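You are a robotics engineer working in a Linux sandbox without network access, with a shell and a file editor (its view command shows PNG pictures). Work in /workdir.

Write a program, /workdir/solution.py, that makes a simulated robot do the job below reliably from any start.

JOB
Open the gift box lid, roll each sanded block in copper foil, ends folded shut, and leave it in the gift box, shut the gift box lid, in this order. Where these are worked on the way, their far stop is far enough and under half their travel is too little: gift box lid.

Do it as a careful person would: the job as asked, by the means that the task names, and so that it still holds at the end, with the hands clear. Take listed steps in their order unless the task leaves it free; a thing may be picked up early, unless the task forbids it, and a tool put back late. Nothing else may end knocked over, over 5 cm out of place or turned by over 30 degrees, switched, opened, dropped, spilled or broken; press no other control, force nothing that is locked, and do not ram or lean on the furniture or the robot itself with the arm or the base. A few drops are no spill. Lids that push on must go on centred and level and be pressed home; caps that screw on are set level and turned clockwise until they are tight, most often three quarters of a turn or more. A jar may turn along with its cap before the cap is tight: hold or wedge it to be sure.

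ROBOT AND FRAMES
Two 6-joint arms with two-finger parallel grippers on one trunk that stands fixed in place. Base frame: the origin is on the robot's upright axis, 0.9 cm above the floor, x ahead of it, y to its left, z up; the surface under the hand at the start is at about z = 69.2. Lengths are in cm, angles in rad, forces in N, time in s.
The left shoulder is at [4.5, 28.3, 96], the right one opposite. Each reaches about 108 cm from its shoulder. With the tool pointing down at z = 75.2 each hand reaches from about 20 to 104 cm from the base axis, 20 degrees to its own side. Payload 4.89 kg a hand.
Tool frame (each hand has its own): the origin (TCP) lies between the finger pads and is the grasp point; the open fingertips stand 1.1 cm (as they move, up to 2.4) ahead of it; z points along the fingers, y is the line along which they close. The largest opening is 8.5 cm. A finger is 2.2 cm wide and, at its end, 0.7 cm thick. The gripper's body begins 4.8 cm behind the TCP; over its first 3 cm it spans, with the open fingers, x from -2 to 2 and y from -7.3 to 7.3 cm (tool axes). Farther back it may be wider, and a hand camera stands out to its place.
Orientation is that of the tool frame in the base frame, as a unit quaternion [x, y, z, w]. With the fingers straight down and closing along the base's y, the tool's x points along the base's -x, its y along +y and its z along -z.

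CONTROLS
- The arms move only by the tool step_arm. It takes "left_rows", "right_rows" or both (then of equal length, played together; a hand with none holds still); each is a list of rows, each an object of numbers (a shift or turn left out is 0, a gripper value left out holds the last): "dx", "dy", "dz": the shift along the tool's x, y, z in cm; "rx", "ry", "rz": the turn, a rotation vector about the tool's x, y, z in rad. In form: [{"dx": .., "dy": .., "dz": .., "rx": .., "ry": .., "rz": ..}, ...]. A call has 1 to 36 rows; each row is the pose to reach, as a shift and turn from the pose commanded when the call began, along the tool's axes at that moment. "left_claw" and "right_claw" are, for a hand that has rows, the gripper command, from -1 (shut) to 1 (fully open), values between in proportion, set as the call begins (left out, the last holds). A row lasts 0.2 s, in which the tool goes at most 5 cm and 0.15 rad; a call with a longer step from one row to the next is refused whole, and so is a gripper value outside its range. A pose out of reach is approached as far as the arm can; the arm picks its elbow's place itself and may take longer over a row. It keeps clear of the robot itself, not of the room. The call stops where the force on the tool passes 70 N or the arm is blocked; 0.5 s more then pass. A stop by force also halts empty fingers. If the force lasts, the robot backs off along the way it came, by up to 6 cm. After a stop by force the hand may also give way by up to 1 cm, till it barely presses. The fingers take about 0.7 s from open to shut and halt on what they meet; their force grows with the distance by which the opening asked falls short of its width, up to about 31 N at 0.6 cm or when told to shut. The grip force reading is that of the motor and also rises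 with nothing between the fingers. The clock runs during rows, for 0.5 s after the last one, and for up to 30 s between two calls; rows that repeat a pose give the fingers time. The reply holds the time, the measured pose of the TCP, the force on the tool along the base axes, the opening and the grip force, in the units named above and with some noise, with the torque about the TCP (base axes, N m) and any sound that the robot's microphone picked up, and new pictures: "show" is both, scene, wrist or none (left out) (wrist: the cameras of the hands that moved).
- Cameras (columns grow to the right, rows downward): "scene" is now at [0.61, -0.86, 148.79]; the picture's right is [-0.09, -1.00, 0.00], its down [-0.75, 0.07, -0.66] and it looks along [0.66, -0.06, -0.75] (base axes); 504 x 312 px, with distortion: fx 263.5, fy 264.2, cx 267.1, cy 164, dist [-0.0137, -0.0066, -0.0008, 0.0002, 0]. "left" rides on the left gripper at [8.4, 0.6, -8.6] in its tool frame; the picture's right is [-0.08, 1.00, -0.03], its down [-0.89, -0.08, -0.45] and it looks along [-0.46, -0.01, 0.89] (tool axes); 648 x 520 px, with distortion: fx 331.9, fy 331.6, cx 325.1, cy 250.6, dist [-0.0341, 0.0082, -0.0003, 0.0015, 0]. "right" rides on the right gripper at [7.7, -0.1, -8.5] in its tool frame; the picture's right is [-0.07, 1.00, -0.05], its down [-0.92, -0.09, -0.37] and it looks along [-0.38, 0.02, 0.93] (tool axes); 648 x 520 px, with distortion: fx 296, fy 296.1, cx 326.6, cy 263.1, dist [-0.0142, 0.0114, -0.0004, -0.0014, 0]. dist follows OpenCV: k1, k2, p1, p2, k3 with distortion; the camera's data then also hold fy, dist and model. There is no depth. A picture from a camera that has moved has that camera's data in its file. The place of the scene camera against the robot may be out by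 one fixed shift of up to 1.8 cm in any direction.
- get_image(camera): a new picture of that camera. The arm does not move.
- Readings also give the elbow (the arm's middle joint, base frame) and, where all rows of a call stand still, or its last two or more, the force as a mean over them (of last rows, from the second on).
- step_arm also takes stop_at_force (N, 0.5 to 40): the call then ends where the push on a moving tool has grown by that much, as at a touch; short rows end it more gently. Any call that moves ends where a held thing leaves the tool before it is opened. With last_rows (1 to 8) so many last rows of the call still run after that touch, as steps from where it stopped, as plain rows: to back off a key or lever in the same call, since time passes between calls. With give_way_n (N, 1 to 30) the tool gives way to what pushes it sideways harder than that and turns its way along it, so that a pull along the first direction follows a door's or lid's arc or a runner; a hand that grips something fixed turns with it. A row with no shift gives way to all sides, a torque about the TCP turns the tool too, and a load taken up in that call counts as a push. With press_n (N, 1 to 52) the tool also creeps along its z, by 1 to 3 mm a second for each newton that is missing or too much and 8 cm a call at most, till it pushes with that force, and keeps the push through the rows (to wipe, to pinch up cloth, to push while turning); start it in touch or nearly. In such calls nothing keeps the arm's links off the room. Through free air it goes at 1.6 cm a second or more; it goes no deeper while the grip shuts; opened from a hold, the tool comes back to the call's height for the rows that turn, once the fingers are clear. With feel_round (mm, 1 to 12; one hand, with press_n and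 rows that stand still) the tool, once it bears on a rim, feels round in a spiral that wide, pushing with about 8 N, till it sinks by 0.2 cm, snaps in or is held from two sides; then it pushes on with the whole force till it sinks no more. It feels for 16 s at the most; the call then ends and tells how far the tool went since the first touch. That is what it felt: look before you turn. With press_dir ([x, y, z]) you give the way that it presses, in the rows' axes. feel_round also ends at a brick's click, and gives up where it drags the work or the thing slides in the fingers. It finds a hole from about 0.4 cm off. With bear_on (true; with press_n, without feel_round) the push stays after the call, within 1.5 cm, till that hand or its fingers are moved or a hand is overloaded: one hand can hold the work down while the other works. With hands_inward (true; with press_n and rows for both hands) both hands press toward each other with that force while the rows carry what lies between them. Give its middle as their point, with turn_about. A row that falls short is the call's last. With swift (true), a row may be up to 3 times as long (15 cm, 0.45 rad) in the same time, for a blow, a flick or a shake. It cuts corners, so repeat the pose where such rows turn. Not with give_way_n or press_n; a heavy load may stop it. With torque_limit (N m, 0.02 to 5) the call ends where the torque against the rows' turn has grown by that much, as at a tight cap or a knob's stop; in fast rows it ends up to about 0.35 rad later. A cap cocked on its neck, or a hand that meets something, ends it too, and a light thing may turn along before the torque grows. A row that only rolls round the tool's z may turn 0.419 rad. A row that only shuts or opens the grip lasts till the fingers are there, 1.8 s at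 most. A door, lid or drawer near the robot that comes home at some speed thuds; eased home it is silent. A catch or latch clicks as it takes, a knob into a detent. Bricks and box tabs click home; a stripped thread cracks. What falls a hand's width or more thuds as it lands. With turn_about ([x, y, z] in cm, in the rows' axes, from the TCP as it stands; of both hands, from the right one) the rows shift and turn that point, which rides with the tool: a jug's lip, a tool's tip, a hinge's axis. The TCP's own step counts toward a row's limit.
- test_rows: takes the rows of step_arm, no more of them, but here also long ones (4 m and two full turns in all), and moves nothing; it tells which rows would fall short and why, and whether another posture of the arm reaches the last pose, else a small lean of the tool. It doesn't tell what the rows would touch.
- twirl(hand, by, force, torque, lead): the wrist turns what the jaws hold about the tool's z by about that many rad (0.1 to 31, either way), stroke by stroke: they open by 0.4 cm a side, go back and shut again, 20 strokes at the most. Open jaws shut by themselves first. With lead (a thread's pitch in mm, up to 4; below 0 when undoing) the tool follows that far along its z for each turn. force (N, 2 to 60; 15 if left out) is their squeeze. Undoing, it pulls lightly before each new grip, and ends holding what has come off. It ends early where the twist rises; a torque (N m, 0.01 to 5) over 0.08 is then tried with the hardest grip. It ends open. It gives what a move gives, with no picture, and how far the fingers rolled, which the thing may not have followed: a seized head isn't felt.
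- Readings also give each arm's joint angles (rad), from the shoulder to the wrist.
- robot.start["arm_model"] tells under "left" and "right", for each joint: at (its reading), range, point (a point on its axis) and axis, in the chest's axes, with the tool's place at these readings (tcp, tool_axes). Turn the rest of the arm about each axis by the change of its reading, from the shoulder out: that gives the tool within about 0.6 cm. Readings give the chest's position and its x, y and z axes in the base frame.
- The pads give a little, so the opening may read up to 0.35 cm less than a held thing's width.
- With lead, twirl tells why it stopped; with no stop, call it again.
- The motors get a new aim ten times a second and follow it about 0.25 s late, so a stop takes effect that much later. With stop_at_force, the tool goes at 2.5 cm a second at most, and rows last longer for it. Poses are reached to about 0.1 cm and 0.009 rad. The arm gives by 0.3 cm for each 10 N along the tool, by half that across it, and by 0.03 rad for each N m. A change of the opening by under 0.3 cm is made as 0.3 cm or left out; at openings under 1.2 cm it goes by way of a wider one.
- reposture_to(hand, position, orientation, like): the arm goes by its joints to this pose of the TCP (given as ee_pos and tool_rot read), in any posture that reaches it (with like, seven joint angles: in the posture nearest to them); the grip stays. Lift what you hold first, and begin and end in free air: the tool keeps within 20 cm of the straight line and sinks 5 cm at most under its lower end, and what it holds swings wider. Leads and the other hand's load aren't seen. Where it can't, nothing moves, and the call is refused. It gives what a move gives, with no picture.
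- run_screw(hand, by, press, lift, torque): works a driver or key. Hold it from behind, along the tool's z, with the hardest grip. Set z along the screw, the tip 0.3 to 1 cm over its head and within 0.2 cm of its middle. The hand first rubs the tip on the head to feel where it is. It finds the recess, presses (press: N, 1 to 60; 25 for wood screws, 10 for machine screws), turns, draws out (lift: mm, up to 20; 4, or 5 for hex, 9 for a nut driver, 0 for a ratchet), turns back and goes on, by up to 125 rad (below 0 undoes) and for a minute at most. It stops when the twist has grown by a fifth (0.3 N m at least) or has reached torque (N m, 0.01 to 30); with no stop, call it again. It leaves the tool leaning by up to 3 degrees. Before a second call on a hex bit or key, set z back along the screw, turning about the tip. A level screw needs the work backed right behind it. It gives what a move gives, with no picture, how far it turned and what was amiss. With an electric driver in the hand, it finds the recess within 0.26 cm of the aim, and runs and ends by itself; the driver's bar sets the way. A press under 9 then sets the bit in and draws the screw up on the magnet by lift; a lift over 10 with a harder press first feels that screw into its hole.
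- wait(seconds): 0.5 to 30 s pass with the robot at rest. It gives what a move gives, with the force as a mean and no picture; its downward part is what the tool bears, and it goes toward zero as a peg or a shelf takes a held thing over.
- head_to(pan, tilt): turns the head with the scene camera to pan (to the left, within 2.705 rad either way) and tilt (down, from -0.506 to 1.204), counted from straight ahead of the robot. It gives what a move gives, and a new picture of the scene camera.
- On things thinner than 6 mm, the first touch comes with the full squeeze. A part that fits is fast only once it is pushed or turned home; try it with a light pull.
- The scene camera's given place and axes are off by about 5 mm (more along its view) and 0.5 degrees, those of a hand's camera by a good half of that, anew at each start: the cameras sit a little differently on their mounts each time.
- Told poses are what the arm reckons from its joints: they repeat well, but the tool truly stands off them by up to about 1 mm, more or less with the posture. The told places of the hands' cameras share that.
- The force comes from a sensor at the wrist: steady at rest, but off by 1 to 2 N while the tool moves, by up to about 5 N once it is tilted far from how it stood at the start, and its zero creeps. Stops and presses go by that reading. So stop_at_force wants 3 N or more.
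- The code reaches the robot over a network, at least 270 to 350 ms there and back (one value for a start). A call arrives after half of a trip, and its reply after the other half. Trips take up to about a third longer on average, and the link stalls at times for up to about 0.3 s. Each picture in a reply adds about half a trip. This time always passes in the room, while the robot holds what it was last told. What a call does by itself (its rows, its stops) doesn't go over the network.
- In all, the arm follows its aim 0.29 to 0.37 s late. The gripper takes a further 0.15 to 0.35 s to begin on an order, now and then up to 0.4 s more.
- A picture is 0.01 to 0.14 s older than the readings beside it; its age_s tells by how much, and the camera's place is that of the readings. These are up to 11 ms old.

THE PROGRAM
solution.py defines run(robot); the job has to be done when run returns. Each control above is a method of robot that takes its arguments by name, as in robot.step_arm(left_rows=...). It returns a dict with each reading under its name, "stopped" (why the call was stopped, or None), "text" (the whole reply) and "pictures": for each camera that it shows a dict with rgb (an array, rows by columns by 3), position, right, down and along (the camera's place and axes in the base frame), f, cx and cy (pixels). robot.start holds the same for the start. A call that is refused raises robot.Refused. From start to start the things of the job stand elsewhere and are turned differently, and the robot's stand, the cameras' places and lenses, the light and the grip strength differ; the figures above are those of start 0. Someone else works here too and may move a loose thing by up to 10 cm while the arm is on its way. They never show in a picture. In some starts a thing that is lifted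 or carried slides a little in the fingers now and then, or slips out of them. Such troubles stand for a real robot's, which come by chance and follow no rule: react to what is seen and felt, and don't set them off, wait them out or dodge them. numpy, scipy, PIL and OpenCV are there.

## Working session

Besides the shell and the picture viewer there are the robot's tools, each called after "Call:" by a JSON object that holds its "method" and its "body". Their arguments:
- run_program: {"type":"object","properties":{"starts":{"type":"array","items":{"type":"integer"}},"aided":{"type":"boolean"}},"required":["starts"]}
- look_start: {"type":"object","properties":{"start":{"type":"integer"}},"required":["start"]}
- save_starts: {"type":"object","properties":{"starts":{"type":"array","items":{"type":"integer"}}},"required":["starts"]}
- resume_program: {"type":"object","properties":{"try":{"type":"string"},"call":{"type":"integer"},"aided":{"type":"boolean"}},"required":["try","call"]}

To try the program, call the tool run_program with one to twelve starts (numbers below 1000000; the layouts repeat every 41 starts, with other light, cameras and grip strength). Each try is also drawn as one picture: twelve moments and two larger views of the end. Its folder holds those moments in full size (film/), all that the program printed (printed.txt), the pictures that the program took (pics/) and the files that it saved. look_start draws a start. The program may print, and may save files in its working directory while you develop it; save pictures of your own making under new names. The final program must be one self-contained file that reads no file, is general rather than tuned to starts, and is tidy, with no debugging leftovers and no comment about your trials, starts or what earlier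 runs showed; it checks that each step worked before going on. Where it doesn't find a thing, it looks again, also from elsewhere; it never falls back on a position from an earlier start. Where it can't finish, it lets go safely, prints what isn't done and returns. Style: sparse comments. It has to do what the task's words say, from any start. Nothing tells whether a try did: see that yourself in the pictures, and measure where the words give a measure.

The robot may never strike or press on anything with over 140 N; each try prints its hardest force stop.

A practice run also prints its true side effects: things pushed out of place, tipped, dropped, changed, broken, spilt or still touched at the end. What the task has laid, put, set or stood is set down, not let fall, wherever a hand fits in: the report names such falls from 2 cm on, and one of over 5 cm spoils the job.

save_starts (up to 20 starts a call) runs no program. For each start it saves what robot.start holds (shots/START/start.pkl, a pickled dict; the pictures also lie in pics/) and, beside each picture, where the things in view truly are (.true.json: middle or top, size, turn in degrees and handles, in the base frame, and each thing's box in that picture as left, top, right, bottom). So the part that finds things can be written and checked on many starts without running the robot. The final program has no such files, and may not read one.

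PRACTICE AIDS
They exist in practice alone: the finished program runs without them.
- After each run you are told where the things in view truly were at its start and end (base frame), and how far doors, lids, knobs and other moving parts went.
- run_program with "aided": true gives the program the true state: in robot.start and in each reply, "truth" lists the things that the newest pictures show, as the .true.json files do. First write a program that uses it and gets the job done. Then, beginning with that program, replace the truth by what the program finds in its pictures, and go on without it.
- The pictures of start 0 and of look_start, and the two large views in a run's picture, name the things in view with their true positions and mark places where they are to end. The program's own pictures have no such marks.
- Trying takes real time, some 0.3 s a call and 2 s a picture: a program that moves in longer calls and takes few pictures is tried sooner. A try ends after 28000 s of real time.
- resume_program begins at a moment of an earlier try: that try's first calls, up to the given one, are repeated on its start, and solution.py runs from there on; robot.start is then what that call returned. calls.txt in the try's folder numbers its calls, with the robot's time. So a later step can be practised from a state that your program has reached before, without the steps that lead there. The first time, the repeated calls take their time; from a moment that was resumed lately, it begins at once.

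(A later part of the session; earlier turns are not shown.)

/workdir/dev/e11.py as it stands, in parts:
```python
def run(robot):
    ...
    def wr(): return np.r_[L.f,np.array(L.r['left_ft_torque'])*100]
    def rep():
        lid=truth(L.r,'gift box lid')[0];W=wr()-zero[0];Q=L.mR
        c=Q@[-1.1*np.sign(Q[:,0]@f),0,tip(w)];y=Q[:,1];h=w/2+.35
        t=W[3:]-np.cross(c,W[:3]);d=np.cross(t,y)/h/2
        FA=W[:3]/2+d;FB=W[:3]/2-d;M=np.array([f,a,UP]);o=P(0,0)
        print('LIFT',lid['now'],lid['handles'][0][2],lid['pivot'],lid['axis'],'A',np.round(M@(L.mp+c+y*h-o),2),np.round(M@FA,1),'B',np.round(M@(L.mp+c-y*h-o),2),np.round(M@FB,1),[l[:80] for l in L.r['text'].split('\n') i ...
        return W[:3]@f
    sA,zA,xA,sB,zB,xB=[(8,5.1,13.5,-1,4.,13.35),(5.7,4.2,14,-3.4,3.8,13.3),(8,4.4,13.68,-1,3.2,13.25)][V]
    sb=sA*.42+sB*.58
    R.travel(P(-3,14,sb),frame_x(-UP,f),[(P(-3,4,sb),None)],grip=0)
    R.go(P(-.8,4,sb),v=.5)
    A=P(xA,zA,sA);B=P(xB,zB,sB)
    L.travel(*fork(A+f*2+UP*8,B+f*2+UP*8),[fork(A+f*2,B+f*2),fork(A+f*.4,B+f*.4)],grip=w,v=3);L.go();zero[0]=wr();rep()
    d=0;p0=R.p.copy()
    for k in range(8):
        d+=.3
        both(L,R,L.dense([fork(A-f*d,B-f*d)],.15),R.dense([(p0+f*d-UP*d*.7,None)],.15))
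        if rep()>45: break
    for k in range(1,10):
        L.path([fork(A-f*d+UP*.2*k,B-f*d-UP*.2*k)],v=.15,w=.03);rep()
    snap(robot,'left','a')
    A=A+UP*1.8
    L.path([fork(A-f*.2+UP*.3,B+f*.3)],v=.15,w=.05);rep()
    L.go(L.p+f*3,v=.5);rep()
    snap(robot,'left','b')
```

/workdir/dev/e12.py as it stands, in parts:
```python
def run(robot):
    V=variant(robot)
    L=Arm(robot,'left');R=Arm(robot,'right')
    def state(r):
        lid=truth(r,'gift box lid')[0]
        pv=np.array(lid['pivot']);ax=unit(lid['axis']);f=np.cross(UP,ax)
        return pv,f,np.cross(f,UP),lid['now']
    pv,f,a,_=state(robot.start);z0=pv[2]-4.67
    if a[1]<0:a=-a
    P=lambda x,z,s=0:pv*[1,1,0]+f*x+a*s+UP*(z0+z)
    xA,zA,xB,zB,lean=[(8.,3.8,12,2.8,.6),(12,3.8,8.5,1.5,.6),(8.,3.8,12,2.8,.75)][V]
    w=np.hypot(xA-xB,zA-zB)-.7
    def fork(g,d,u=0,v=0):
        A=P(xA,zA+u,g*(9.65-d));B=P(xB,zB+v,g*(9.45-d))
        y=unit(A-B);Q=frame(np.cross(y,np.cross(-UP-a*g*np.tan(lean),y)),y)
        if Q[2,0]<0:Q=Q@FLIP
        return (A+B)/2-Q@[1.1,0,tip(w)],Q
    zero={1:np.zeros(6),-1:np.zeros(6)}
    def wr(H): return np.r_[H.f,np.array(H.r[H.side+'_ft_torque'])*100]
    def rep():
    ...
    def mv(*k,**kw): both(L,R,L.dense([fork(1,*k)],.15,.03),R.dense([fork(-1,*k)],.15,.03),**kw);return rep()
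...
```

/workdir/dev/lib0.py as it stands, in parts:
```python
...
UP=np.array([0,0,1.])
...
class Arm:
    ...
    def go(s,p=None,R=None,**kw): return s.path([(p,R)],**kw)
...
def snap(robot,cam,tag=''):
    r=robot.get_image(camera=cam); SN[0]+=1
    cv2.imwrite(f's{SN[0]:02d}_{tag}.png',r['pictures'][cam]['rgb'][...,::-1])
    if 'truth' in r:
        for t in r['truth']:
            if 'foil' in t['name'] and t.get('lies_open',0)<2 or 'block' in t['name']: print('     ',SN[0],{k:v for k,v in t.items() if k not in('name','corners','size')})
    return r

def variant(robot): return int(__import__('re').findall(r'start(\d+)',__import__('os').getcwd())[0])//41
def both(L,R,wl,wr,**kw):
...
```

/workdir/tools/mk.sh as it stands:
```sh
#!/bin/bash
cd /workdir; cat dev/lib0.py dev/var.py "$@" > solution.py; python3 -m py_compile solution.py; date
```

Call:
{"method": "run_program", "body": {"starts": [20,61,102,143], "aided": true}}

```text
start 20: the program ran to its end; ended at 52 s after 21 calls; force stops 0; side effects: roll box is still touched; picture: runs/020_start20/film.png
truly, at the start (base frame, cm): gift box lid middle [71.9, 6.6, 75.3], turned to -0.0 degrees (shut 0.0, open 175.0); gift box top [72.0, 6.6, 70.2], turned -83.0 degrees; copper foil sheet middle [49.5, 20.6, 70.0], its own corners [[40.7, 29.8, 70.2], [41.3, 10.8, 70.2], [58.2, 11.4, 70.2], [57.6, 30.4, 70.2]], 100% lying open; copper foil sheet middle [50.3, -2.4, 70.0], its own corners [[41.5, 6.9, 70.2], [42.1, -12.1, 70.2], [59.1, -11.6, 70.2], [58.4, 7.4, 70.2]], 100% lying open; sanded block middle [55.8, 35.5, 70.8], turned -14.0 degrees; sanded block middle [65.9, -14.5, 70.8], turned 0.0 degrees
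truly, at the end (base frame, cm): gift box lid middle [72.3, 6.6, 75.3], turned to -0.0 degrees (shut 0.0, open 175.0); gift box top [72.4, 6.6, 70.2], turned -83.0 degrees; copper foil sheet middle [49.5, 20.6, 70.0], its own corners [[40.7, 29.8, 70.2], [41.3, 10.8, 70.2], [58.2, 11.4, 70.2], [57.6, 30.4, 70.2]], 100% lying open; copper foil sheet middle [50.3, -2.4, 70.0], its own corners [[41.5, 6.9, 70.2], [42.1, -12.1, 70.2], [59.1, -11.6, 70.2], [58.4, 7.4, 70.2]], 100% lying open; sanded block middle [55.8, 35.5, 70.8], turned -14.0 degrees; sanded block middle [65.9, -14.5, 70.8], turned 0.0 degrees; gift box middle [72.2, 6.6, 72.3], turned -83.0 degrees
truly, parts that move: gift box lid turns from 0 (shut) to 175 (open) degrees: -0 at the start, -0 to -0 on the way, -0 at the end

start 61: the program ran to its end; ended at 35 s after 22 calls; force stops 0; side effects: none; picture: runs/020_start61/film.png
truly, at the start (base frame, cm): gift box lid middle [71.9, 6.6, 75.3], turned to -0.0 degrees (shut 0.0, open 175.0); gift box top [72.0, 6.6, 70.2], turned -83.0 degrees; copper foil sheet middle [49.5, 20.6, 70.0], its own corners [[40.7, 29.8, 70.2], [41.3, 10.8, 70.2], [58.2, 11.4, 70.2], [57.6, 30.4, 70.2]], 100% lying open; copper foil sheet middle [50.3, -2.4, 70.0], its own corners [[41.5, 6.9, 70.2], [42.1, -12.1, 70.2], [59.1, -11.6, 70.2], [58.4, 7.4, 70.2]], 100% lying open; sanded block middle [55.8, 35.5, 70.8], turned -14.0 degrees; sanded block middle [65.9, -14.5, 70.8], turned 0.0 degrees; gift box middle [71.8, 6.6, 72.3], turned -83.0 degrees
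truly, at the end (base frame, cm): gift box lid middle [71.7, 6.6, 75.3], turned to -0.0 degrees (shut 0.0, open 175.0); gift box top [71.8, 6.6, 70.2], turned -83.0 degrees; copper foil sheet middle [49.5, 20.6, 70.0], its own corners [[40.7, 29.8, 70.2], [41.3, 10.8, 70.2], [58.2, 11.4, 70.2], [57.6, 30.4, 70.2]], 100% lying open; copper foil sheet middle [50.3, -2.4, 70.0], its own corners [[41.5, 6.9, 70.2], [42.1, -12.1, 70.2], [59.1, -11.6, 70.2], [58.4, 7.4, 70.2]], 100% lying open; sanded block middle [55.8, 35.5, 70.8], turned -14.0 degrees; sanded block middle [65.9, -14.5, 70.8], turned 0.0 degrees; gift box middle [71.6, 6.6, 72.3], turned -83.0 degrees
truly, parts that move: gift box lid turns from 0 (shut) to 175 (open) degrees: -0 at the start, -0 to -0 on the way, -0 at the end

start 102: the program ran to its end; ended at 64 s after 22 calls; force stops 0; side effects: roll box is still touched; roll box lid is still touched; picture: runs/020_start102/film.png
truly, at the start (base frame, cm): gift box lid middle [71.9, 6.6, 75.3], turned to -0.0 degrees (shut 0.0, open 175.0); gift box top [72.0, 6.6, 70.2], turned -83.0 degrees; copper foil sheet middle [49.5, 20.6, 70.0], its own corners [[40.7, 29.8, 70.2], [41.3, 10.8, 70.2], [58.2, 11.4, 70.2], [57.6, 30.4, 70.2]], 100% lying open; copper foil sheet middle [50.3, -2.4, 70.0], its own corners [[41.5, 6.9, 70.2], [42.1, -12.1, 70.2], [59.1, -11.6, 70.2], [58.4, 7.4, 70.2]], 100% lying open; sanded block middle [55.8, 35.5, 70.8], turned -14.0 degrees; sanded block middle [65.9, -14.5, 70.8], turned 0.0 degrees
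truly, at the end (base frame, cm): gift box lid middle [72.0, 6.5, 75.3], turned to -0.0 degrees (shut 0.0, open 175.0); gift box top [72.1, 6.5, 70.3], turned -83.0 degrees; copper foil sheet middle [49.5, 20.6, 70.0], its own corners [[40.7, 29.8, 70.2], [41.3, 10.8, 70.2], [58.2, 11.4, 70.2], [57.6, 30.4, 70.2]], 100% lying open; copper foil sheet middle [50.3, -2.4, 70.0], its own corners [[41.5, 6.9, 70.2], [42.1, -12.1, 70.2], [59.1, -11.6, 70.2], [58.4, 7.4, 70.2]], 100% lying open; sanded block middle [55.8, 35.5, 70.8], turned -14.0 degrees; gift box middle [71.9, 6.5, 72.3], turned -83.0 degrees
truly, parts that move: gift box lid turns from 0 (shut) to 175 (open) degrees: -0 at the start, -0 to -0 on the way, -0 at the end

start 143: the program ran to its end; ended at 37 s after 22 calls; force stops 0; side effects: none; picture: runs/020_start143/film.png
truly, at the start (base frame, cm): gift box lid middle [71.9, 6.6, 75.3], turned to -0.0 degrees (shut 0.0, open 175.0); gift box top [72.0, 6.6, 70.2], turned -83.0 degrees; copper foil sheet middle [49.5, 20.6, 70.0], its own corners [[40.7, 29.8, 70.2], [41.3, 10.8, 70.2], [58.2, 11.4, 70.2], [57.6, 30.4, 70.2]], 100% lying open; copper foil sheet middle [50.3, -2.4, 70.0], its own corners [[41.5, 6.9, 70.2], [42.1, -12.1, 70.2], [59.1, -11.6, 70.2], [58.4, 7.4, 70.2]], 100% lying open; sanded block middle [55.8, 35.5, 70.8], turned -14.0 degrees; sanded block middle [65.9, -14.5, 70.8], turned 0.0 degrees; gift box middle [71.8, 6.6, 72.3], turned -83.0 degrees
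truly, at the end (base frame, cm): gift box lid middle [71.8, 6.6, 75.3], turned to -0.0 degrees (shut 0.0, open 175.0); gift box top [71.9, 6.6, 70.2], turned -83.0 degrees; copper foil sheet middle [49.5, 20.6, 70.0], its own corners [[40.7, 29.8, 70.2], [41.3, 10.8, 70.2], [58.2, 11.4, 70.2], [57.6, 30.4, 70.2]], 100% lying open; copper foil sheet middle [50.3, -2.4, 70.0], its own corners [[41.5, 6.9, 70.2], [42.1, -12.1, 70.2], [59.1, -11.6, 70.2], [58.4, 7.4, 70.2]], 100% lying open; sanded block middle [55.8, 35.5, 70.8], turned -14.0 degrees; sanded block middle [65.9, -14.5, 70.8], turned 0.0 degrees; gift box middle [71.7, 6.6, 72.3], turned -83.0 degrees
truly, parts that move: gift box lid turns from 0 (shut) to 175 (open) degrees: -0 at the start, -0 to -0 on the way, -0 at the end
```

```bash
cd /workdir && for s in 20 61 102 143; do echo == $s; grep PRO runs/020_start$s/log.txt | cut -c5-200 | tr -s ' '; done
```

```text
== 20
5.9 [5.96 5.91 9.29 1.14 1. ] [71.9, 6.6, 75.3]
5.7 [5.88 5.83 9.42 3.81 2.9 ] [72.0, 6.6, 75.3]
5.5 [ 5.47 5.52 10. 10.02 0.8 ] [72.0, 6.6, 75.3]
5.3 [ 5.32 5.29 10. 9.31 0.8 ] [72.1, 6.6, 75.3]
5.1 [ 5.06 5.05 10.09 12.64 1. ] [72.1, 6.6, 75.3]
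4.9 [ 4.86 4.9 10.08 13.31 0.4 ] [72.1, 6.6, 75.3]
4.75 [ 4.71 4.69 10.07 12.43 0.5 ] [72.1, 6.6, 75.3]
4.6 [ 4.53 4.54 10. 10.17 0. ] [72.1, 6.6, 75.3]
4.45 [ 4.45 4.41 10.01 10.45 0.5 ] [72.1, 6.6, 75.3]
4.3 [ 4.29 4.31 9.97 10.45 0.5 ] [72.1, 6.6, 75.3]
4.15 [4.16 4.13 9.97 9.42 0.4 ] [72.2, 6.6, 75.3]
4 [4.02 4. 9.96 9.8 0.7 ] [72.2, 6.6, 75.3]
3.8 [3.77 3.77 9.95 8.68 0.5 ] [72.2, 6.6, 75.3]
3.6 [3.53 3.56 9.95 9.87 0.7 ] [72.2, 6.6, 75.3]
3.3 [3.26 3.29 9.93 9.97 0.7 ] [72.2, 6.6, 75.3]
3 [3. 3.01 9.91 9.14 0.8 ] [72.3, 6.6, 75.3]
2.7 [2.69 2.68 9.92 7.75 0.4 ] [72.3, 6.6, 75.3]
2.4 [2.4 2.36 9.9 8.45 0.7 ] [72.3, 6.6, 75.3]
2.0 [1.95 1.96 9.89 8.39 0.3 ] [72.3, 6.6, 75.3]
== 61
5.9 [14. 15.99 0.26 15.73 -3.82 -2.1 ] [78.7, 7.5, 74.6] [78.9 7.5 74.6]
5.7 [13.91 15.97 0.26 15.71 -3.8 -2.4 ] [78.7, 7.5, 74.6] [78.9 7.5 74.6]
5.5 [13.91 15.97 0.26 15.71 -3.92 -2.1 ] [78.7, 7.5, 74.6] [78.9 7.5 74.6]
5.3 [13.91 15.97 0.26 15.71 -4.02 -1.9 ] [78.7, 7.5, 74.6] [78.9 7.5 74.6]
5.1 [13.91 15.97 0.26 15.71 -4. -2.2 ] [78.7, 7.5, 74.6] [78.9 7.5 74.6]
4.9 [13.91 15.97 0.26 15.71 -3.8 -2.3 ] [78.7, 7.5, 74.6] [78.9 7.5 74.6]
4.75 [13.91 15.97 0.26 15.71 -3.9 -2. ] [78.7, 7.5, 74.6] [78.9 7.5 74.6]
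4.6 [13.91 15.97 0.26 15.71 -4. -2. ] [78.7, 7.5, 74.6] [78.9 7.5 74.6]
4.45 [13.91 15.97 0.26 15.71 -3.91 -2.1 ] [78.7, 7.5, 74.6] [78.9 7.5 74.6]
4.3 [13.91 15.97 0.26 15.71 -4.02 -2. ] [78.7, 7.5, 74.6] [78.9 7.5 74.6]
4.15 [13.91 15.97 0.26 15.71 -3.97 -2.4 ] [78.7, 7.5, 74.6] [78.9 7.5 74.6]
4 [13.91 15.97 0.26 15.71 -3.87 -1.9 ] [78.7, 7.5, 74.6] [78.9 7.5 74.6]
3.8 [13.91 15.97 0.26 15.71 -3.9 -2.1 ] [78.7, 7.5, 74.6] [78.9 7.5 74.6]
3.6 [13.91 15.97 0.26 15.71 -3.7 -2.2 ] [78.7, 7.5, 74.6] [78.9 7.5 74.6]
3.3 [13.91 15.97 0.26 15.71 -4.1 -2.1 ] [78.7, 7.5, 74.6] [78.9 7.5 74.6]
3 [13.91 15.97 0.26 15.71 -3.91 -2. ] [78.7, 7.5, 74.6] [78.9 7.5 74.6]
2.7 [13.91 15.97 0.26 15.71 -4.11 -2.2 ] [78.7, 7.5, 74.6] [78.9 7.5 74.6]
2.4 [13.91 15.97 0.26 15.71 -3.81 -2.2 ] [78.7, 7.5, 74.6] [78.9 7.5 74.6]
2.0 [13.91 15.97 0.26 15.71 -4. -2.1 ] [78.7, 7.5, 74.6] [78.9 7.5 74.6]
== 102
5.9 [ 5.92 12.9 0.2 12.7 0.6 0.7 ] [78.7, 7.5, 74.6] [78.9 7.5 74.6]
5.7 [ 5.76 13.05 0.2 12.84 4.9 3.2 ] [78.8, 7.5, 74.6] [78.9 7.5 74.6]
5.5 [ 5.41 13.5 0.2 13.29 8.41 2.5 ] [78.9, 7.4, 74.6] [78.9 7.5 74.6]
5.3 [ 5.25 13.5 0.2 13.3 9.17 2.3 ] [79.0, 7.4, 74.6] [78.9 7.5 74.6]
5.1 [ 5.08 13.59 0.2 13.39 10.45 2.9 ] [79.0, 7.4, 74.7] [78.9 7.5 74.6]
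4.9 [ 5.07 13.61 0.2 13.41 13.07 7.3 ] [79.0, 7.4, 74.6] [78.9 7.5 74.6]
4.75 [ 4.68 13.8 0.2 13.59 17.23 3.2 ] [79.2, 7.3, 74.8] [78.9 7.5 74.6]
4.6 [ 4.54 13.8 0.2 13.6 17.62 3.5 ] [79.2, 7.3, 74.8] [78.9 7.5 74.6]
4.45 [ 4.37 13.78 0.2 13.58 16.54 1. ] [79.2, 7.3, 74.8] [78.9 7.5 74.6]
4.3 [ 4.24 13.76 0.2 13.55 17.12 1.6 ] [79.2, 7.3, 74.8] [78.9 7.5 74.6]
4.15 [ 4.09 13.79 0.2 13.58 17.03 3. ] [79.2, 7.3, 74.8] [78.9 7.5 74.6]
4 [ 3.92 13.77 0.2 13.57 16.91 0.9 ] [79.2, 7.3, 74.8] [78.9 7.5 74.6]
3.8 [ 3.73 13.78 0.2 13.58 17.15 3.3 ] [79.2, 7.3, 74.8] [78.9 7.5 74.6]
3.6 [ 3.51 13.79 0.2 13.58 16.79 3.8 ] [79.1, 7.3, 74.8] [78.9 7.5 74.6]
3.3 [ 3.15 13.73 0.2 13.52 15.35 0.9 ] [79.1, 7.3, 74.8] [78.9 7.5 74.6]
3 [ 2.85 13.65 0.2 13.44 12.26 0.5 ] [79.1, 7.3, 74.8] [78.9 7.5 74.6]
2.7 [ 2.56 13.57 0.2 13.37 9.54 0.9 ] [79.0, 7.3, 74.7] [78.9 7.5 74.6]
2.4 [ 2.29 13.49 0.2 13.29 7.87 0.8 ] [79.0, 7.4, 74.7] [78.9 7.5 74.6]
2.0 [ 1.97 13.43 0.2 13.22 7.1 1.8 ] [78.9, 7.4, 74.7] [78.9 7.5 74.6]
== 143
5.9 [ 1.449e+01 1.610e+01 1.800e-01 1.592e+01 -1.000e-02 -4.000e-01] [78.7, 7.5, 74.6] [78.9 7.5 74.6]
5.7 [14.48 16.1 0.18 15.92 0.15 0.1 ] [78.7, 7.5, 74.6] [78.9 7.5 74.6]
5.5 [14.48 16.1 0.18 15.92 -0.11 0.1 ] [78.7, 7.5, 74.6] [78.9 7.5 74.6]
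5.3 [14.48 16.1 0.18 15.92 0.42 -0.2 ] [78.7, 7.5, 74.6] [78.9 7.5 74.6]
5.1 [14.48 16.1 0.18 15.92 0.26 -0.1 ] [78.7, 7.5, 74.6] [78.9 7.5 74.6]
4.9 [14.48 16.1 0.18 15.92 -0.03 0. ] [78.7, 7.5, 74.6] [78.9 7.5 74.6]
4.75 [14.48 16.1 0.18 15.92 -0.03 -0.3 ] [78.7, 7.5, 74.6] [78.9 7.5 74.6]
4.6 [14.48 16.1 0.18 15.92 0.05 -0.3 ] [78.7, 7.5, 74.6] [78.9 7.5 74.6]
4.45 [14.48 16.1 0.18 15.92 0.17 -0.2 ] [78.7, 7.5, 74.6] [78.9 7.5 74.6]
4.3 [14.48 16.1 0.18 15.92 0.04 -0.3 ] [78.7, 7.5, 74.6] [78.9 7.5 74.6]
4.15 [14.48 16.1 0.18 15.92 0.19 -0.3 ] [78.7, 7.5, 74.6] [78.9 7.5 74.6]
4 [14.48 16.1 0.18 15.92 0.31 -0.1 ] [78.7, 7.5, 74.6] [78.9 7.5 74.6]
3.8 [14.48 16.1 0.18 15.92 0.03 -0.1 ] [78.7, 7.5, 74.6] [78.9 7.5 74.6]
3.6 [14.48 16.1 0.18 15.92 0.11 -0.2 ] [78.7, 7.5, 74.6] [78.9 7.5 74.6]
3.3 [14.48 16.1 0.18 15.92 0.11 -0.3 ] [78.7, 7.5, 74.6] [78.9 7.5 74.6]
3 [14.48 16.1 0.18 15.92 0.2 -0.1 ] [78.7, 7.5, 74.6] [78.9 7.5 74.6]
2.7 [14.48 16.1 0.18 15.92 0.09 -0.1 ] [78.7, 7.5, 74.6] [78.9 7.5 74.6]
2.4 [14.48 16.1 0.18 15.92 0.32 -0.2 ] [78.7, 7.5, 74.6] [78.9 7.5 74.6]
2.0 [14.48 16.1 0.18 15.92 -0.16 -0.3 ] [78.7, 7.5, 74.6] [78.9 7.5 74.6]
```

```bash
cd /workdir && grep TEXT runs/020_start61/log.txt | head -2 | cut -c1-400
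python - <<'E'
s=open('dev/e12.py').read()
s=s.replace("[(8.,3.8,12,2.8,.6),(12,3.8,8.5,1.5,.6),(8.,3.8,12,2.8,.75)]","[(12.2,4.9,9.1,4.1,.27),(12.2,4.9,7.7,4.,.25),(12.2,4.55,8.6,3.9,.5)]")
s=s.replace("g*(9.65-d)","g*(10.08-d+bal[g])").replace("g*(9.45-d)","g*(9.96-d-bal[g])").replace("    def fork","    bal={1:0,-1:0};share={}\n    def fork")
s=s.replace("            out+=","            share[g]=(FA@a*g*.58-FB@a*g*.42)\n            out+=").replace("'|']","H.w,'|']")
i=s.index("    d=-.3")
s=s[:i]+'''    d=-.3
    def fix():
        for g in bal: bal[g]+=np.clip(share[g]*.004,-.04,.04)
    for k in range(10):
        d+=.3
        F=mv(d);fix()
        if F>53: break
    for k in range(1,8):
        mv(d,.12*k,-.22*k);fix()
    snap(robot,'left','a')
    mv(.2,.84,-1.4)
    mv(-2,.84,-1.4)
    snap(robot,'left','b')
'''
open('dev/e12.py','w').write(s)
E
tools/mk.sh dev/e12.py
```

```text
   TEXT []
   TEXT []
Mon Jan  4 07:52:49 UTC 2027
```

Call:
{"method": "run_program", "body": {"starts": [20,61,102], "aided": true}}

```text
start 20: the program ran to its end; ended at 42 s after 22 calls; force stops 0; side effects: none; picture: runs/021_start20/film.png
truly, at the start (base frame, cm): gift box lid middle [71.9, 6.6, 75.3], turned to -0.0 degrees (shut 0.0, open 175.0); gift box top [72.0, 6.6, 70.2], turned -83.0 degrees; copper foil sheet middle [49.5, 20.6, 70.0], its own corners [[40.7, 29.8, 70.2], [41.3, 10.8, 70.2], [58.2, 11.4, 70.2], [57.6, 30.4, 70.2]], 100% lying open; copper foil sheet middle [50.3, -2.4, 70.0], its own corners [[41.5, 6.9, 70.2], [42.1, -12.1, 70.2], [59.1, -11.6, 70.2], [58.4, 7.4, 70.2]], 100% lying open; sanded block middle [55.8, 35.5, 70.8], turned -14.0 degrees; sanded block middle [65.9, -14.5, 70.8], turned 0.0 degrees
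truly, at the end (base frame, cm): gift box lid middle [71.6, 6.5, 75.3], turned to -0.0 degrees (shut 0.0, open 175.0); gift box top [71.7, 6.5, 70.2], turned -82.0 degrees; copper foil sheet middle [49.5, 20.6, 70.0], its own corners [[40.7, 29.8, 70.2], [41.3, 10.8, 70.2], [58.2, 11.4, 70.2], [57.6, 30.4, 70.2]], 100% lying open; copper foil sheet middle [50.3, -2.4, 70.0], its own corners [[41.5, 6.9, 70.2], [42.1, -12.1, 70.2], [59.1, -11.6, 70.2], [58.4, 7.4, 70.2]], 100% lying open; sanded block middle [55.8, 35.5, 70.8], turned -14.0 degrees; sanded block middle [65.9, -14.5, 70.8], turned 0.0 degrees; gift box middle [71.5, 6.5, 72.3], turned -82.0 degrees
truly, parts that move: gift box lid turns from 0 (shut) to 175 (open) degrees: -0 at the start, -0 to 0.1 on the way, -0 at the end

start 61: the program ran to its end; ended at 45 s after 22 calls; force stops 0; side effects: none; picture: runs/021_start61/film.png
truly, at the start (base frame, cm): gift box lid middle [71.9, 6.6, 75.3], turned to -0.0 degrees (shut 0.0, open 175.0); gift box top [72.0, 6.6, 70.2], turned -83.0 degrees; copper foil sheet middle [49.5, 20.6, 70.0], its own corners [[40.7, 29.8, 70.2], [41.3, 10.8, 70.2], [58.2, 11.4, 70.2], [57.6, 30.4, 70.2]], 100% lying open; copper foil sheet middle [50.3, -2.4, 70.0], its own corners [[41.5, 6.9, 70.2], [42.1, -12.1, 70.2], [59.1, -11.6, 70.2], [58.4, 7.4, 70.2]], 100% lying open; sanded block middle [55.8, 35.5, 70.8], turned -14.0 degrees; sanded block middle [65.9, -14.5, 70.8], turned 0.0 degrees; gift box middle [71.8, 6.6, 72.3], turned -83.0 degrees
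truly, at the end (base frame, cm): gift box lid middle [71.5, 6.5, 75.3], turned to -0.0 degrees (shut 0.0, open 175.0); gift box top [71.6, 6.5, 70.2], turned -83.0 degrees; copper foil sheet middle [49.5, 20.6, 70.0], its own corners [[40.7, 29.8, 70.2], [41.3, 10.8, 70.2], [58.2, 11.4, 70.2], [57.6, 30.4, 70.2]], 100% lying open; copper foil sheet middle [50.3, -2.4, 70.0], its own corners [[41.5, 6.9, 70.2], [42.1, -12.1, 70.2], [59.1, -11.6, 70.2], [58.4, 7.4, 70.2]], 100% lying open; sanded block middle [55.8, 35.5, 70.8], turned -14.0 degrees; sanded block middle [65.9, -14.5, 70.8], turned 0.0 degrees; gift box middle [71.4, 6.5, 72.3], turned -83.0 degrees
truly, parts that move: gift box lid turns from 0 (shut) to 175 (open) degrees: -0 at the start, -0 to 0.1 on the way, -0 at the end

start 102: the program ran to its end; ended at 50 s after 22 calls; force stops 0; side effects: none; picture: runs/021_start102/film.png
truly, at the start (base frame, cm): gift box lid middle [71.9, 6.6, 75.3], turned to -0.0 degrees (shut 0.0, open 175.0); gift box top [72.0, 6.6, 70.2], turned -83.0 degrees; copper foil sheet middle [49.5, 20.6, 70.0], its own corners [[40.7, 29.8, 70.2], [41.3, 10.8, 70.2], [58.2, 11.4, 70.2], [57.6, 30.4, 70.2]], 100% lying open; copper foil sheet middle [50.3, -2.4, 70.0], its own corners [[41.5, 6.9, 70.2], [42.1, -12.1, 70.2], [59.1, -11.6, 70.2], [58.4, 7.4, 70.2]], 100% lying open; sanded block middle [55.8, 35.5, 70.8], turned -14.0 degrees; sanded block middle [65.9, -14.5, 70.8], turned 0.0 degrees
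truly, at the end (base frame, cm): gift box lid middle [72.8, 6.7, 75.3], turned to -0.0 degrees (shut 0.0, open 175.0); gift box top [72.9, 6.7, 70.2], turned -82.0 degrees; copper foil sheet middle [49.5, 20.6, 70.0], its own corners [[40.7, 29.8, 70.2], [41.3, 10.8, 70.2], [58.2, 11.4, 70.2], [57.6, 30.4, 70.2]], 100% lying open; copper foil sheet middle [50.3, -2.4, 70.0], its own corners [[41.5, 6.9, 70.2], [42.1, -12.1, 70.2], [59.1, -11.6, 70.2], [58.4, 7.4, 70.2]], 100% lying open; sanded block middle [55.8, 35.5, 70.8], turned -14.0 degrees; sanded block middle [65.9, -14.5, 70.8], turned 0.0 degrees; gift box middle [72.7, 6.7, 72.3], turned -82.0 degrees
truly, parts that move: gift box lid turns from 0 (shut) to 175 (open) degrees: -0 at the start, -0 to 0.1 on the way, -0 at the end
```

```bash
cd /workdir && for s in 20 61 102; do echo == $s; grep LIFT runs/021_start$s/log.txt | cut -c6-200 | tr -s ' '; done
```

```text
== 20
-0.0 75.0 74.6 A [10.68 4.94] [2. 5.] B [10.57 4.14] [-1. -5.] 2.55 | A [10.68 4.91] [-3. -5.] B [10.56 4.12] [2. 6.] 2.52 | []
-0.0 75.0 74.6 A [10.12 4.92] [1. 0.] B [10.01 4.12] [ 1. -1.] 2.55 | A [10.12 4.89] [2. 1.] B [9.99 4.1 ] [-0. -1.] 2.52 | []
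0.0 75.0 74.6 A [10.14 4.92] [5. 1.] B [10.03 4.12] [ 5. -1.] 2.55 | A [10.09 4.91] [7. 1.] B [9.96 4.12] [ 3. -1.] 2.52 | []
0.0 75.0 74.6 A [10.04 4.94] [9. 1.] B [9.93 4.14] [9. 2.] 2.55 | A [10.16 4.91] [ 7. -1.] B [10.02 4.11] [10. 0.] 2.52 | []
0.0 75.0 74.6 A [10.02 4.93] [13. 3.] B [9.91 4.13] [13. 0.] 2.55 | A [10.13 4.95] [13. -1.] B [9.99 4.14] [14. -0.] 2.52 | []
0.0 75.0 74.6 A [10.03 4.93] [12. 1.] B [9.91 4.13] [21. 1.] 2.55 | A [10.12 4.95] [16. -3.] B [9.98 4.14] [18. 3.] 2.52 | []
0.0 75.0 74.6 A [10.01 4.94] [19. 1.] B [9.9 4.14] [23. 1.] 2.55 | A [10.15 4.92] [17. -0.] B [10.01 4.12] [25. 0.] 2.52 | []
0.0 75.0 74.6 A [10.02 4.94] [22. -1.] B [9.91 4.13] [28. 4.] 2.55 | A [10.14 4.9 ] [21. 2.] B [10. 4.1] [27. -1.] 2.52 | []
0.0 75.0 74.6 A [9.98 4.94] [26. 1.] B [9.88 4.13] [32. 3.] 2.6 | A [10.16 4.9 ] [25. 2.] B [10.02 4.1 ] [31. -1.] 2.52 | []
0.1 75.0 74.6 A [10. 5.1] [26. -5.] B [9.87 4.01] [33. 9.] 2.24 | A [10.19 5.1 ] [29. -7.] B [10.04 4.01] [29. 9.] 2.37 | []
0.1 75.0 74.6 A [10. 5.23] [29. -3.] B [9.86 3.89] [29. 6.] 2.24 | A [10.19 5.25] [ 24. -13.] B [10.02 3.9 ] [33. 19.] 2.21 | []
0.1 75.0 74.6 A [9.99 5.35] [24. -2.] B [9.82 3.74] [33. 6.] 2.24 | A [10.18 5.39] [ 24. -14.] B [10.01 3.8 ] [33. 18.] 2.21 | []
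0.0 75.0 74.6 A [9.94 5.4 ] [28. 0.] B [9.79 3.58] [29. 4.] 2.31 | A [10.15 5.53] [ 10. -14.] B [10.02 3.73] [46. 21.] 2.16 | []
0.0 75.0 74.6 A [9.94 5.43] [31. 2.] B [9.77 3.42] [24. 2.] 2.37 | A [10.12 5.54] [ 23. -14.] B [10.01 3.56] [31. 22.] 2.37 | []
-0.0 75.0 74.6 A [9.96 5.46] [29. 4.] B [9.74 3.29] [27. 0.] 2.37 | A [10.1 5.57] [ 25. -15.] B [10. 3.42] [29. 22.] 2.39 | []
-0.0 75.0 74.6 A [9.94 5.52] [18. 11.] B [9.72 3.22] [36. -5.] 2.39 | A [10.08 5.56] [ 24. -16.] B [9.97 3.29] [28. 23.] 2.39 | []
-0.0 75.0 74.6 A [10.07 5.57] [5. 8.] B [9.84 3.32] [ 1. -4.] 2.21 | A [10.09 5.57] [-1. -9.] B [9.96 3.33] [ 8. 15.] 2.21 | []
-0.0 75.0 74.6 A [10.33 5.35] [4. 6.] B [10.09 3.12] [-4. -8.] 2.44 | A [10.33 5.33] [ -3. -10.] B [10.18 3.09] [ 1. 11.] 2.31 | ['stopped in row 4 (left hand): the held thing left the tool; 
== 61
-0.0 75.0 74.6 A [10.69 4.94] [-2. -6.] B [10.56 4.06] [2. 7.] 3.89 | A [10.66 4.92] [1. 2.] B [10.54 4.02] [-0. -2.] 3.89 | []
-0.0 75.0 74.6 A [10.16 4.94] [1. 3.] B [10.03 4.06] [ 1. -2.] 3.89 | A [10.15 4.89] [ 1. -1.] B [10.03 3.99] [2. 1.] 3.89 | []
-0.0 75.0 74.6 A [10.12 4.94] [6. 3.] B [10. 4.05] [ 5. -3.] 3.89 | A [10.15 4.89] [ 3. -4.] B [10.03 3.99] [5. 3.] 3.89 | []
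0.0 75.0 74.6 A [10.14 4.94] [9. 3.] B [10.02 4.05] [ 9. -3.] 3.89 | A [10.09 4.9 ] [ 8. -5.] B [9.97 4. ] [9. 4.] 3.89 | []
0.0 75.0 74.6 A [10.1 4.94] [14. 2.] B [9.97 4.05] [12. -1.] 3.89 | A [10.12 4.9 ] [12. -4.] B [10.02 4.01] [13. 4.] 3.89 | []
0.0 75.0 74.6 A [10.09 4.94] [15. 2.] B [9.94 4.05] [19. -3.] 3.89 | A [10.11 4.91] [15. -4.] B [10.01 4.01] [18. 5.] 3.89 | []
-0.0 75.0 74.6 A [10.06 4.95] [18. 2.] B [9.93 4.05] [23. -0.] 3.89 | A [10.14 4.88] [20. -4.] B [10.03 3.97] [20. 4.] 3.92 | []
0.0 75.0 74.6 A [10.06 4.94] [21. 2.] B [9.92 4.05] [27. -2.] 3.89 | A [10.14 4.88] [20. -8.] B [10.02 3.98] [28. 9.] 3.92 | []
0.0 75.0 74.6 A [10.08 4.95] [26. 2.] B [9.95 4.06] [31. 0.] 3.92 | A [10.12 4.89] [24. -5.] B [10.02 3.98] [31. 6.] 3.92 | []
0.1 75.0 74.6 A [10.06 5.12] [26. -5.] B [9.92 3.95] [31. 9.] 3.66 | A [10.15 5.07] [28. -7.] B [10.03 3.88] [27. 9.] 3.74 | []
0.0 75.0 74.6 A [10.01 5.3 ] [12. -1.] B [9.9 3.81] [43. 6.] 3.63 | A [10.14 5.26] [23. -7.] B [10.02 3.78] [32. 10.] 3.66 | []
0.1 75.0 74.6 A [9.93 5.38] [ 23. -12.] B [9.87 3.65] [33. 18.] 3.77 | A [10.09 5.44] [11. -6.] B [10.02 3.67] [43. 11.] 3.63 | []
0.0 75.0 74.6 A [9.92 5.37] [20. -4.] B [9.83 3.3 ] [34. 6.] 4.11 | A [10.08 5.45] [26. -6.] B [10. 3.43] [27. 11.] 3.81 | []
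-0.0 75.0 74.8 A [9.91 5.49] [29. 0.] B [9.81 3.2 ] [25. 4.] 4.0 | A [10. 5.28] [29. -4.] B [9.88 2.96] [24. 4.] 5.14 | []
-0.0 75.0 74.6 A [9.93 5.54] [21. -6.] B [9.8 3.05] [33. 10.] 3.74 | A [10.07 5.6 ] [21. -0.] B [9.95 3.06] [31. 4.] 3.81 | []
-0.0 75.0 74.6 A [9.91 5.53] [ 31. -12.] B [9.77 2.86] [24. 14.] 3.89 | A [10.12 5.57] [21. -2.] B [9.97 2.88] [30. 5.] 3.81 | []
-0.0 75.0 74.6 A [10.08 5.56] [ 1. -5.] B [9.89 2.93] [6. 6.] 3.63 | A [10.06 5.55] [-2. -0.] B [9.89 2.91] [7. 3.] 3.77 | []
-0.0 75.0 74.6 A [10.2 5.5] [-3. -6.] B [10.02 2.88] [3. 7.] 3.96 | A [10.16 5.52] [-3. -2.] B [9.99 2.88] [2. 2.] 3.66 | ['stopped in row 3 (left hand): the held thing left the tool; the comm
== 102
-0.0 75.0 74.6 A [10.72 4.52] [1. 4.] B [10.6 3.88] [-2. -3.] 2.95 | A [10.7 4.5] [-0. -0.] B [10.58 3.85] [ 1. -1.] 2.95 | []
0.0 75.0 74.6 A [10.13 4.54] [-0. -2.] B [10.01 3.89] [2. 1.] 2.95 | A [10.12 4.53] [2. 3.] B [10. 3.87] [ 0. -3.] 2.95 | []
-0.0 75.0 74.6 A [10.08 4.54] [ 3. -1.] B [9.98 3.89] [7. 1.] 2.95 | A [10.08 4.53] [3. 1.] B [9.97 3.88] [ 6. -2.] 3.0 | []
-0.0 75.0 74.6 A [10.02 4.54] [ 6. -2.] B [9.92 3.89] [12. 1.] 2.95 | A [10.1 4.57] [6. 1.] B [10. 3.92] [10. -2.] 3.0 | []
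-0.0 75.0 74.6 A [9.99 4.56] [14. -2.] B [9.9 3.9] [11. 1.] 2.95 | A [10.11 4.58] [12. 3.] B [10.01 3.92] [11. -4.] 3.0 | []
-0.0 75.0 74.6 A [9.94 4.57] [15. -2.] B [9.86 3.92] [17. 1.] 3.0 | A [10.1 4.58] [14. 1.] B [10. 3.92] [17. -1.] 3.0 | []
-0.0 75.0 74.6 A [9.93 4.57] [18. -2.] B [9.84 3.92] [22. 1.] 3.0 | A [10.12 4.55] [18. 2.] B [10. 3.89] [21. -2.] 3.0 | []
-0.0 75.1 74.6 A [9.93 4.57] [20. -4.] B [9.83 3.9 ] [27. 3.] 3.05 | A [10.14 4.56] [17. 3.] B [10.03 3.89] [29. -4.] 3.05 | []
-0.0 75.0 74.6 A [9.93 4.53] [27. -3.] B [9.83 3.87] [28. 2.] 3.05 | A [10.12 4.55] [27. 3.] B [10.02 3.88] [27. -3.] 3.05 | []
0.1 75.4 74.6 A [9.9 4.81] [28. -5.] B [9.76 3.86] [26. 8.] 2.92 | A [10.11 4.79] [31. -5.] B [9.98 3.84] [23. 6.] 3.12 | []
0.1 75.6 74.6 A [9.88 4.85] [ 29. -11.] B [9.68 3.61] [23. 12.] 3.33 | A [10.08 4.93] [27. -2.] B [9.87 3.68] [24. 6.] 3.05 | []
0.0 75.7 74.6 A [9.86 4.94] [36. -6.] B [9.59 3.42] [17. 5.] 3.15 | A [10.08 4.92] [32. 6.] B [9.83 3.38] [18. -5.] 3.08 | []
0.0 75.8 74.6 A [9.9 5.04] [38. 3.] B [9.56 3.27] [13. -3.] 3.27 | A [10.05 5.02] [32. -3.] B [9.71 3.25] [18. 2.] 3.12 | []
0.0 75.7 74.7 A [9.85 5.02] [36. -3.] B [9.44 3.02] [12. 3.] 3.05 | A [10.05 5.02] [36. 2.] B [9.63 3.02] [13. -2.] 3.67 | []
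0.0 75.7 74.8 A [9.8 5.13] [38. -2.] B [9.36 2.95] [11. 1.] 3.27 | A [10. 5.03] [38. 2.] B [9.54 2.84] [10. -3.] 4.45 | []
0.0 75.4 74.6 A [9.89 5.13] [30. -6.] B [9.42 2.8 ] [20. 5.] 3.08 | A [10.07 5.14] [32. 2.] B [9.58 2.79] [16. -0.] 3.12 | []
-0.0 75.0 74.6 A [10.24 5.14] [ 2. -1.] B [9.73 2.87] [2. 2.] 2.88 | A [10.32 5.15] [0. 3.] B [9.78 2.88] [ 4. -2.] 2.67 | ['stopped in row 13 (left hand): the held thing left the tool; the com
-0.0 75.0 74.6 A [12.23 5.07] [ 1. -2.] B [11.71 2.8 ] [-0. 2.] 3.08 | A [12.22 5.03] [-1. 3.] B [11.66 2.78] [ 0. -3.] 2.92 | []
```

```bash
cd /workdir && python - <<'E'
s=open('dev/e12.py').read().replace('def run(robot):\n    V=variant(robot)','def side(robot,V):')
s=s.replace("[(12.2,4.9,9.1,4.1,.27),(12.2,4.9,7.7,4.,.25),(12.2,4.55,8.6,3.9,.5)][V]","[(12.2,4.5,9.3,4.2,.6),(12.2,4.8,9.3,4.3,.3)][V];sh=[.27,.42][V]")
s=s.replace("FA@a*g*.58-FB@a*g*.42","FA@a*g*(1-sh)-FB@a*g*sh")
i=s.index("    for k in range(1,8)")
s=s[:i]+'''    both(L,R,*[[fork(g,d,.15,-.5),fork(g,d,.5,-1.1)] for g in(1,-1)]);rep()
    mv(.2,.5,-.9)
    mv(-2,.5,-.9)
'''
t=open('dev/e11.py').read().replace('def run(robot):\n    V=variant(robot)','def front(robot,V):')
t=t.replace("[(8,5.1,13.5,-1,4.,13.35),(5.7,4.2,14,-3.4,3.8,13.3),(8,4.4,13.68,-1,3.2,13.25)][V]","[(8,4.2,13.75,-1,2.4,13.5),(5.7,3.3,13.9,-3.4,2.4,13.5)][V]")
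t=t.replace("sb=sA*.42+sB*.58","sb=sA*.47+sB*.53").replace("rep()>45","rep()>53")
i=t.index("    for k in range(1,10)")
t=t[:i]+'''    both(L,R,[fork(A-f*d+UP*.5*k,B-f*d-UP*.7*k) for k in(1,2)],[(R.p-UP*.15*k,R.R) for k in(1,2)]);rep()
    L.go(L.p+f*4,v=.5);rep()
def run(robot):
    V=variant(robot)%4
    side(robot,V) if V<2 else front(robot,V-2)
'''
open('dev/e14.py','w').write(s+t)
E
tools/mk.sh dev/e14.py
```

```text
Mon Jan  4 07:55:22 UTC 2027
```

Call:
{"method": "run_program", "body": {"starts": [20,61,102,143], "aided": true}}

```text
start 20: the program crashed; ended at 25 s after 12 calls; force stops 0; side effects: roll box is still touched; roll box lid is still touched; picture: runs/022_start20/film.png
truly, at the start (base frame, cm): gift box lid middle [71.9, 6.6, 75.3], turned to -0.0 degrees (shut 0.0, open 175.0); gift box top [72.0, 6.6, 70.2], turned -83.0 degrees; copper foil sheet middle [49.5, 20.6, 70.0], its own corners [[40.7, 29.8, 70.2], [41.3, 10.8, 70.2], [58.2, 11.4, 70.2], [57.6, 30.4, 70.2]], 100% lying open; copper foil sheet middle [50.3, -2.4, 70.0], its own corners [[41.5, 6.9, 70.2], [42.1, -12.1, 70.2], [59.1, -11.6, 70.2], [58.4, 7.4, 70.2]], 100% lying open; sanded block middle [55.8, 35.5, 70.8], turned -14.0 degrees; sanded block middle [65.9, -14.5, 70.8], turned 0.0 degrees
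truly, at the end (base frame, cm): gift box lid middle [72.2, 6.5, 75.3], turned to 0.0 degrees (shut 0.0, open 175.0); gift box top [72.3, 6.5, 70.2], turned -82.0 degrees; copper foil sheet middle [49.5, 20.6, 70.0], its own corners [[40.7, 29.8, 70.2], [41.3, 10.8, 70.2], [58.2, 11.4, 70.2], [57.6, 30.4, 70.2]], 100% lying open; copper foil sheet middle [50.3, -2.4, 70.0], its own corners [[41.5, 6.9, 70.2], [42.1, -12.1, 70.2], [59.1, -11.6, 70.2], [58.4, 7.4, 70.2]], 100% lying open; sanded block middle [55.8, 35.5, 70.8], turned -14.0 degrees; sanded block middle [65.9, -14.5, 70.8], turned 0.0 degrees; gift box middle [72.1, 6.5, 72.3], turned -82.0 degrees
truly, parts that move: gift box lid turns from 0 (shut) to 175 (open) degrees: -0 at the start, -0 to -0 on the way, 0 at the end
Traceback (most recent call last):
  File "solution.py", line 201, in run
    side(robot,V) if V<2 else front(robot,V-2)
    ~~~~^^^^^^^^^
  File "solution.py", line 161, in side
    both(L,R,*[[fork(g,d,.15,-.5),fork(g,d,.5,-1.1)] for g in(1,-1)]);rep()
    ~~~~^^^^^^^^^^^^^^^^^^^^^^^^^^^^^^^^^^^^^^^^^^^^^^^^^^^^^^^^^^^^^
  File "solution.py", line 111, in both
    r=L.robot.step_arm(**{L.side+'_rows':L.rows(a),R.side+'_rows':R.rows(b)},**kw)
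Refused: row 1 steps farther than a row can; nothing moved

start 61: the program crashed; ended at 24 s after 12 calls; force stops 0; side effects: roll box is still touched; roll box lid is still touched; picture: runs/022_start61/film.png
truly, at the start (base frame, cm): gift box lid middle [71.9, 6.6, 75.3], turned to -0.0 degrees (shut 0.0, open 175.0); gift box top [72.0, 6.6, 70.2], turned -83.0 degrees; copper foil sheet middle [49.5, 20.6, 70.0], its own corners [[40.7, 29.8, 70.2], [41.3, 10.8, 70.2], [58.2, 11.4, 70.2], [57.6, 30.4, 70.2]], 100% lying open; copper foil sheet middle [50.3, -2.4, 70.0], its own corners [[41.5, 6.9, 70.2], [42.1, -12.1, 70.2], [59.1, -11.6, 70.2], [58.4, 7.4, 70.2]], 100% lying open; sanded block middle [55.8, 35.5, 70.8], turned -14.0 degrees; sanded block middle [65.9, -14.5, 70.8], turned 0.0 degrees; gift box middle [71.8, 6.6, 72.3], turned -83.0 degrees
truly, at the end (base frame, cm): gift box lid middle [72.2, 6.4, 75.3], turned to -0.0 degrees (shut 0.0, open 175.0); gift box top [72.3, 6.5, 70.2], turned -83.0 degrees; copper foil sheet middle [49.5, 20.6, 70.0], its own corners [[40.7, 29.8, 70.2], [41.3, 10.8, 70.2], [58.2, 11.4, 70.2], [57.6, 30.4, 70.2]], 100% lying open; copper foil sheet middle [50.3, -2.4, 70.0], its own corners [[41.5, 6.9, 70.2], [42.1, -12.1, 70.2], [59.1, -11.6, 70.2], [58.4, 7.4, 70.2]], 100% lying open; sanded block middle [55.8, 35.5, 70.8], turned -14.0 degrees; sanded block middle [65.9, -14.5, 70.8], turned 0.0 degrees; gift box middle [72.1, 6.4, 72.3], turned -83.0 degrees
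truly, parts that move: gift box lid turns from 0 (shut) to 175 (open) degrees: -0 at the start, -0 to -0 on the way, -0 at the end
Traceback (most recent call last):
  File "solution.py", line 201, in run
    side(robot,V) if V<2 else front(robot,V-2)
    ~~~~^^^^^^^^^
  File "solution.py", line 161, in side
    both(L,R,*[[fork(g,d,.15,-.5),fork(g,d,.5,-1.1)] for g in(1,-1)]);rep()
    ~~~~^^^^^^^^^^^^^^^^^^^^^^^^^^^^^^^^^^^^^^^^^^^^^^^^^^^^^^^^^^^^^
  File "solution.py", line 111, in both
    r=L.robot.step_arm(**{L.side+'_rows':L.rows(a),R.side+'_rows':R.rows(b)},**kw)
Refused: row 1 steps farther than a row can; nothing moved

start 102: the program ran to its end; ended at 28 s after 12 calls; force stops 0; side effects: roll box is still touched; roll box lid is still touched; picture: runs/022_start102/film.png
truly, at the start (base frame, cm): gift box lid middle [71.9, 6.6, 75.3], turned to -0.0 degrees (shut 0.0, open 175.0); gift box top [72.0, 6.6, 70.2], turned -83.0 degrees; copper foil sheet middle [49.5, 20.6, 70.0], its own corners [[40.7, 29.8, 70.2], [41.3, 10.8, 70.2], [58.2, 11.4, 70.2], [57.6, 30.4, 70.2]], 100% lying open; copper foil sheet middle [50.3, -2.4, 70.0], its own corners [[41.5, 6.9, 70.2], [42.1, -12.1, 70.2], [59.1, -11.6, 70.2], [58.4, 7.4, 70.2]], 100% lying open; sanded block middle [55.8, 35.5, 70.8], turned -14.0 degrees; sanded block middle [65.9, -14.5, 70.8], turned 0.0 degrees
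truly, at the end (base frame, cm): gift box lid middle [69.8, 6.2, 75.3], turned to -0.0 degrees (shut 0.0, open 175.0); gift box top [69.9, 6.2, 70.2], turned -83.0 degrees; copper foil sheet middle [49.5, 20.6, 70.0], its own corners [[40.7, 29.8, 70.2], [41.3, 10.8, 70.2], [58.2, 11.4, 70.2], [57.6, 30.4, 70.2]], 100% lying open; copper foil sheet middle [50.3, -2.4, 70.0], its own corners [[41.5, 6.9, 70.2], [42.1, -12.1, 70.2], [59.1, -11.6, 70.2], [58.4, 7.4, 70.2]], 100% lying open; sanded block middle [55.8, 35.5, 70.8], turned -14.0 degrees; gift box middle [69.7, 6.2, 72.3], turned -83.0 degrees
truly, parts that move: gift box lid turns from 0 (shut) to 175 (open) degrees: -0 at the start, -0 to 0.1 on the way, -0 at the end

start 143: the program ran to its end; ended at 26 s after 12 calls; force stops 0; side effects: roll box is still touched; roll box lid is still touched; picture: runs/022_start143/film.png
truly, at the start (base frame, cm): gift box lid middle [71.9, 6.6, 75.3], turned to -0.0 degrees (shut 0.0, open 175.0); gift box top [72.0, 6.6, 70.2], turned -83.0 degrees; copper foil sheet middle [49.5, 20.6, 70.0], its own corners [[40.7, 29.8, 70.2], [41.3, 10.8, 70.2], [58.2, 11.4, 70.2], [57.6, 30.4, 70.2]], 100% lying open; copper foil sheet middle [50.3, -2.4, 70.0], its own corners [[41.5, 6.9, 70.2], [42.1, -12.1, 70.2], [59.1, -11.6, 70.2], [58.4, 7.4, 70.2]], 100% lying open; sanded block middle [55.8, 35.5, 70.8], turned -14.0 degrees; sanded block middle [65.9, -14.5, 70.8], turned 0.0 degrees; gift box middle [71.8, 6.6, 72.3], turned -83.0 degrees
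truly, at the end (base frame, cm): gift box lid middle [69.8, 6.1, 75.7], turned to 0.0 degrees (shut 0.0, open 175.0); gift box top [69.7, 6.1, 70.6], turned -83.0 degrees; copper foil sheet middle [49.5, 20.6, 70.0], its own corners [[40.7, 29.8, 70.2], [41.3, 10.8, 70.2], [58.2, 11.4, 70.2], [57.6, 30.4, 70.2]], 100% lying open; copper foil sheet middle [50.3, -2.4, 70.0], its own corners [[41.5, 6.9, 70.2], [42.1, -12.1, 70.2], [59.1, -11.6, 70.2], [58.4, 7.4, 70.2]], 100% lying open; sanded block middle [55.8, 35.5, 70.8], turned -14.0 degrees; sanded block middle [65.9, -14.5, 70.8], turned 0.0 degrees; gift box middle [69.6, 6.1, 72.6], turned -83.0 degrees
truly, parts that move: gift box lid turns from 0 (shut) to 175 (open) degrees: -0 at the start, -0 to 0.1 on the way, 0 at the end
```

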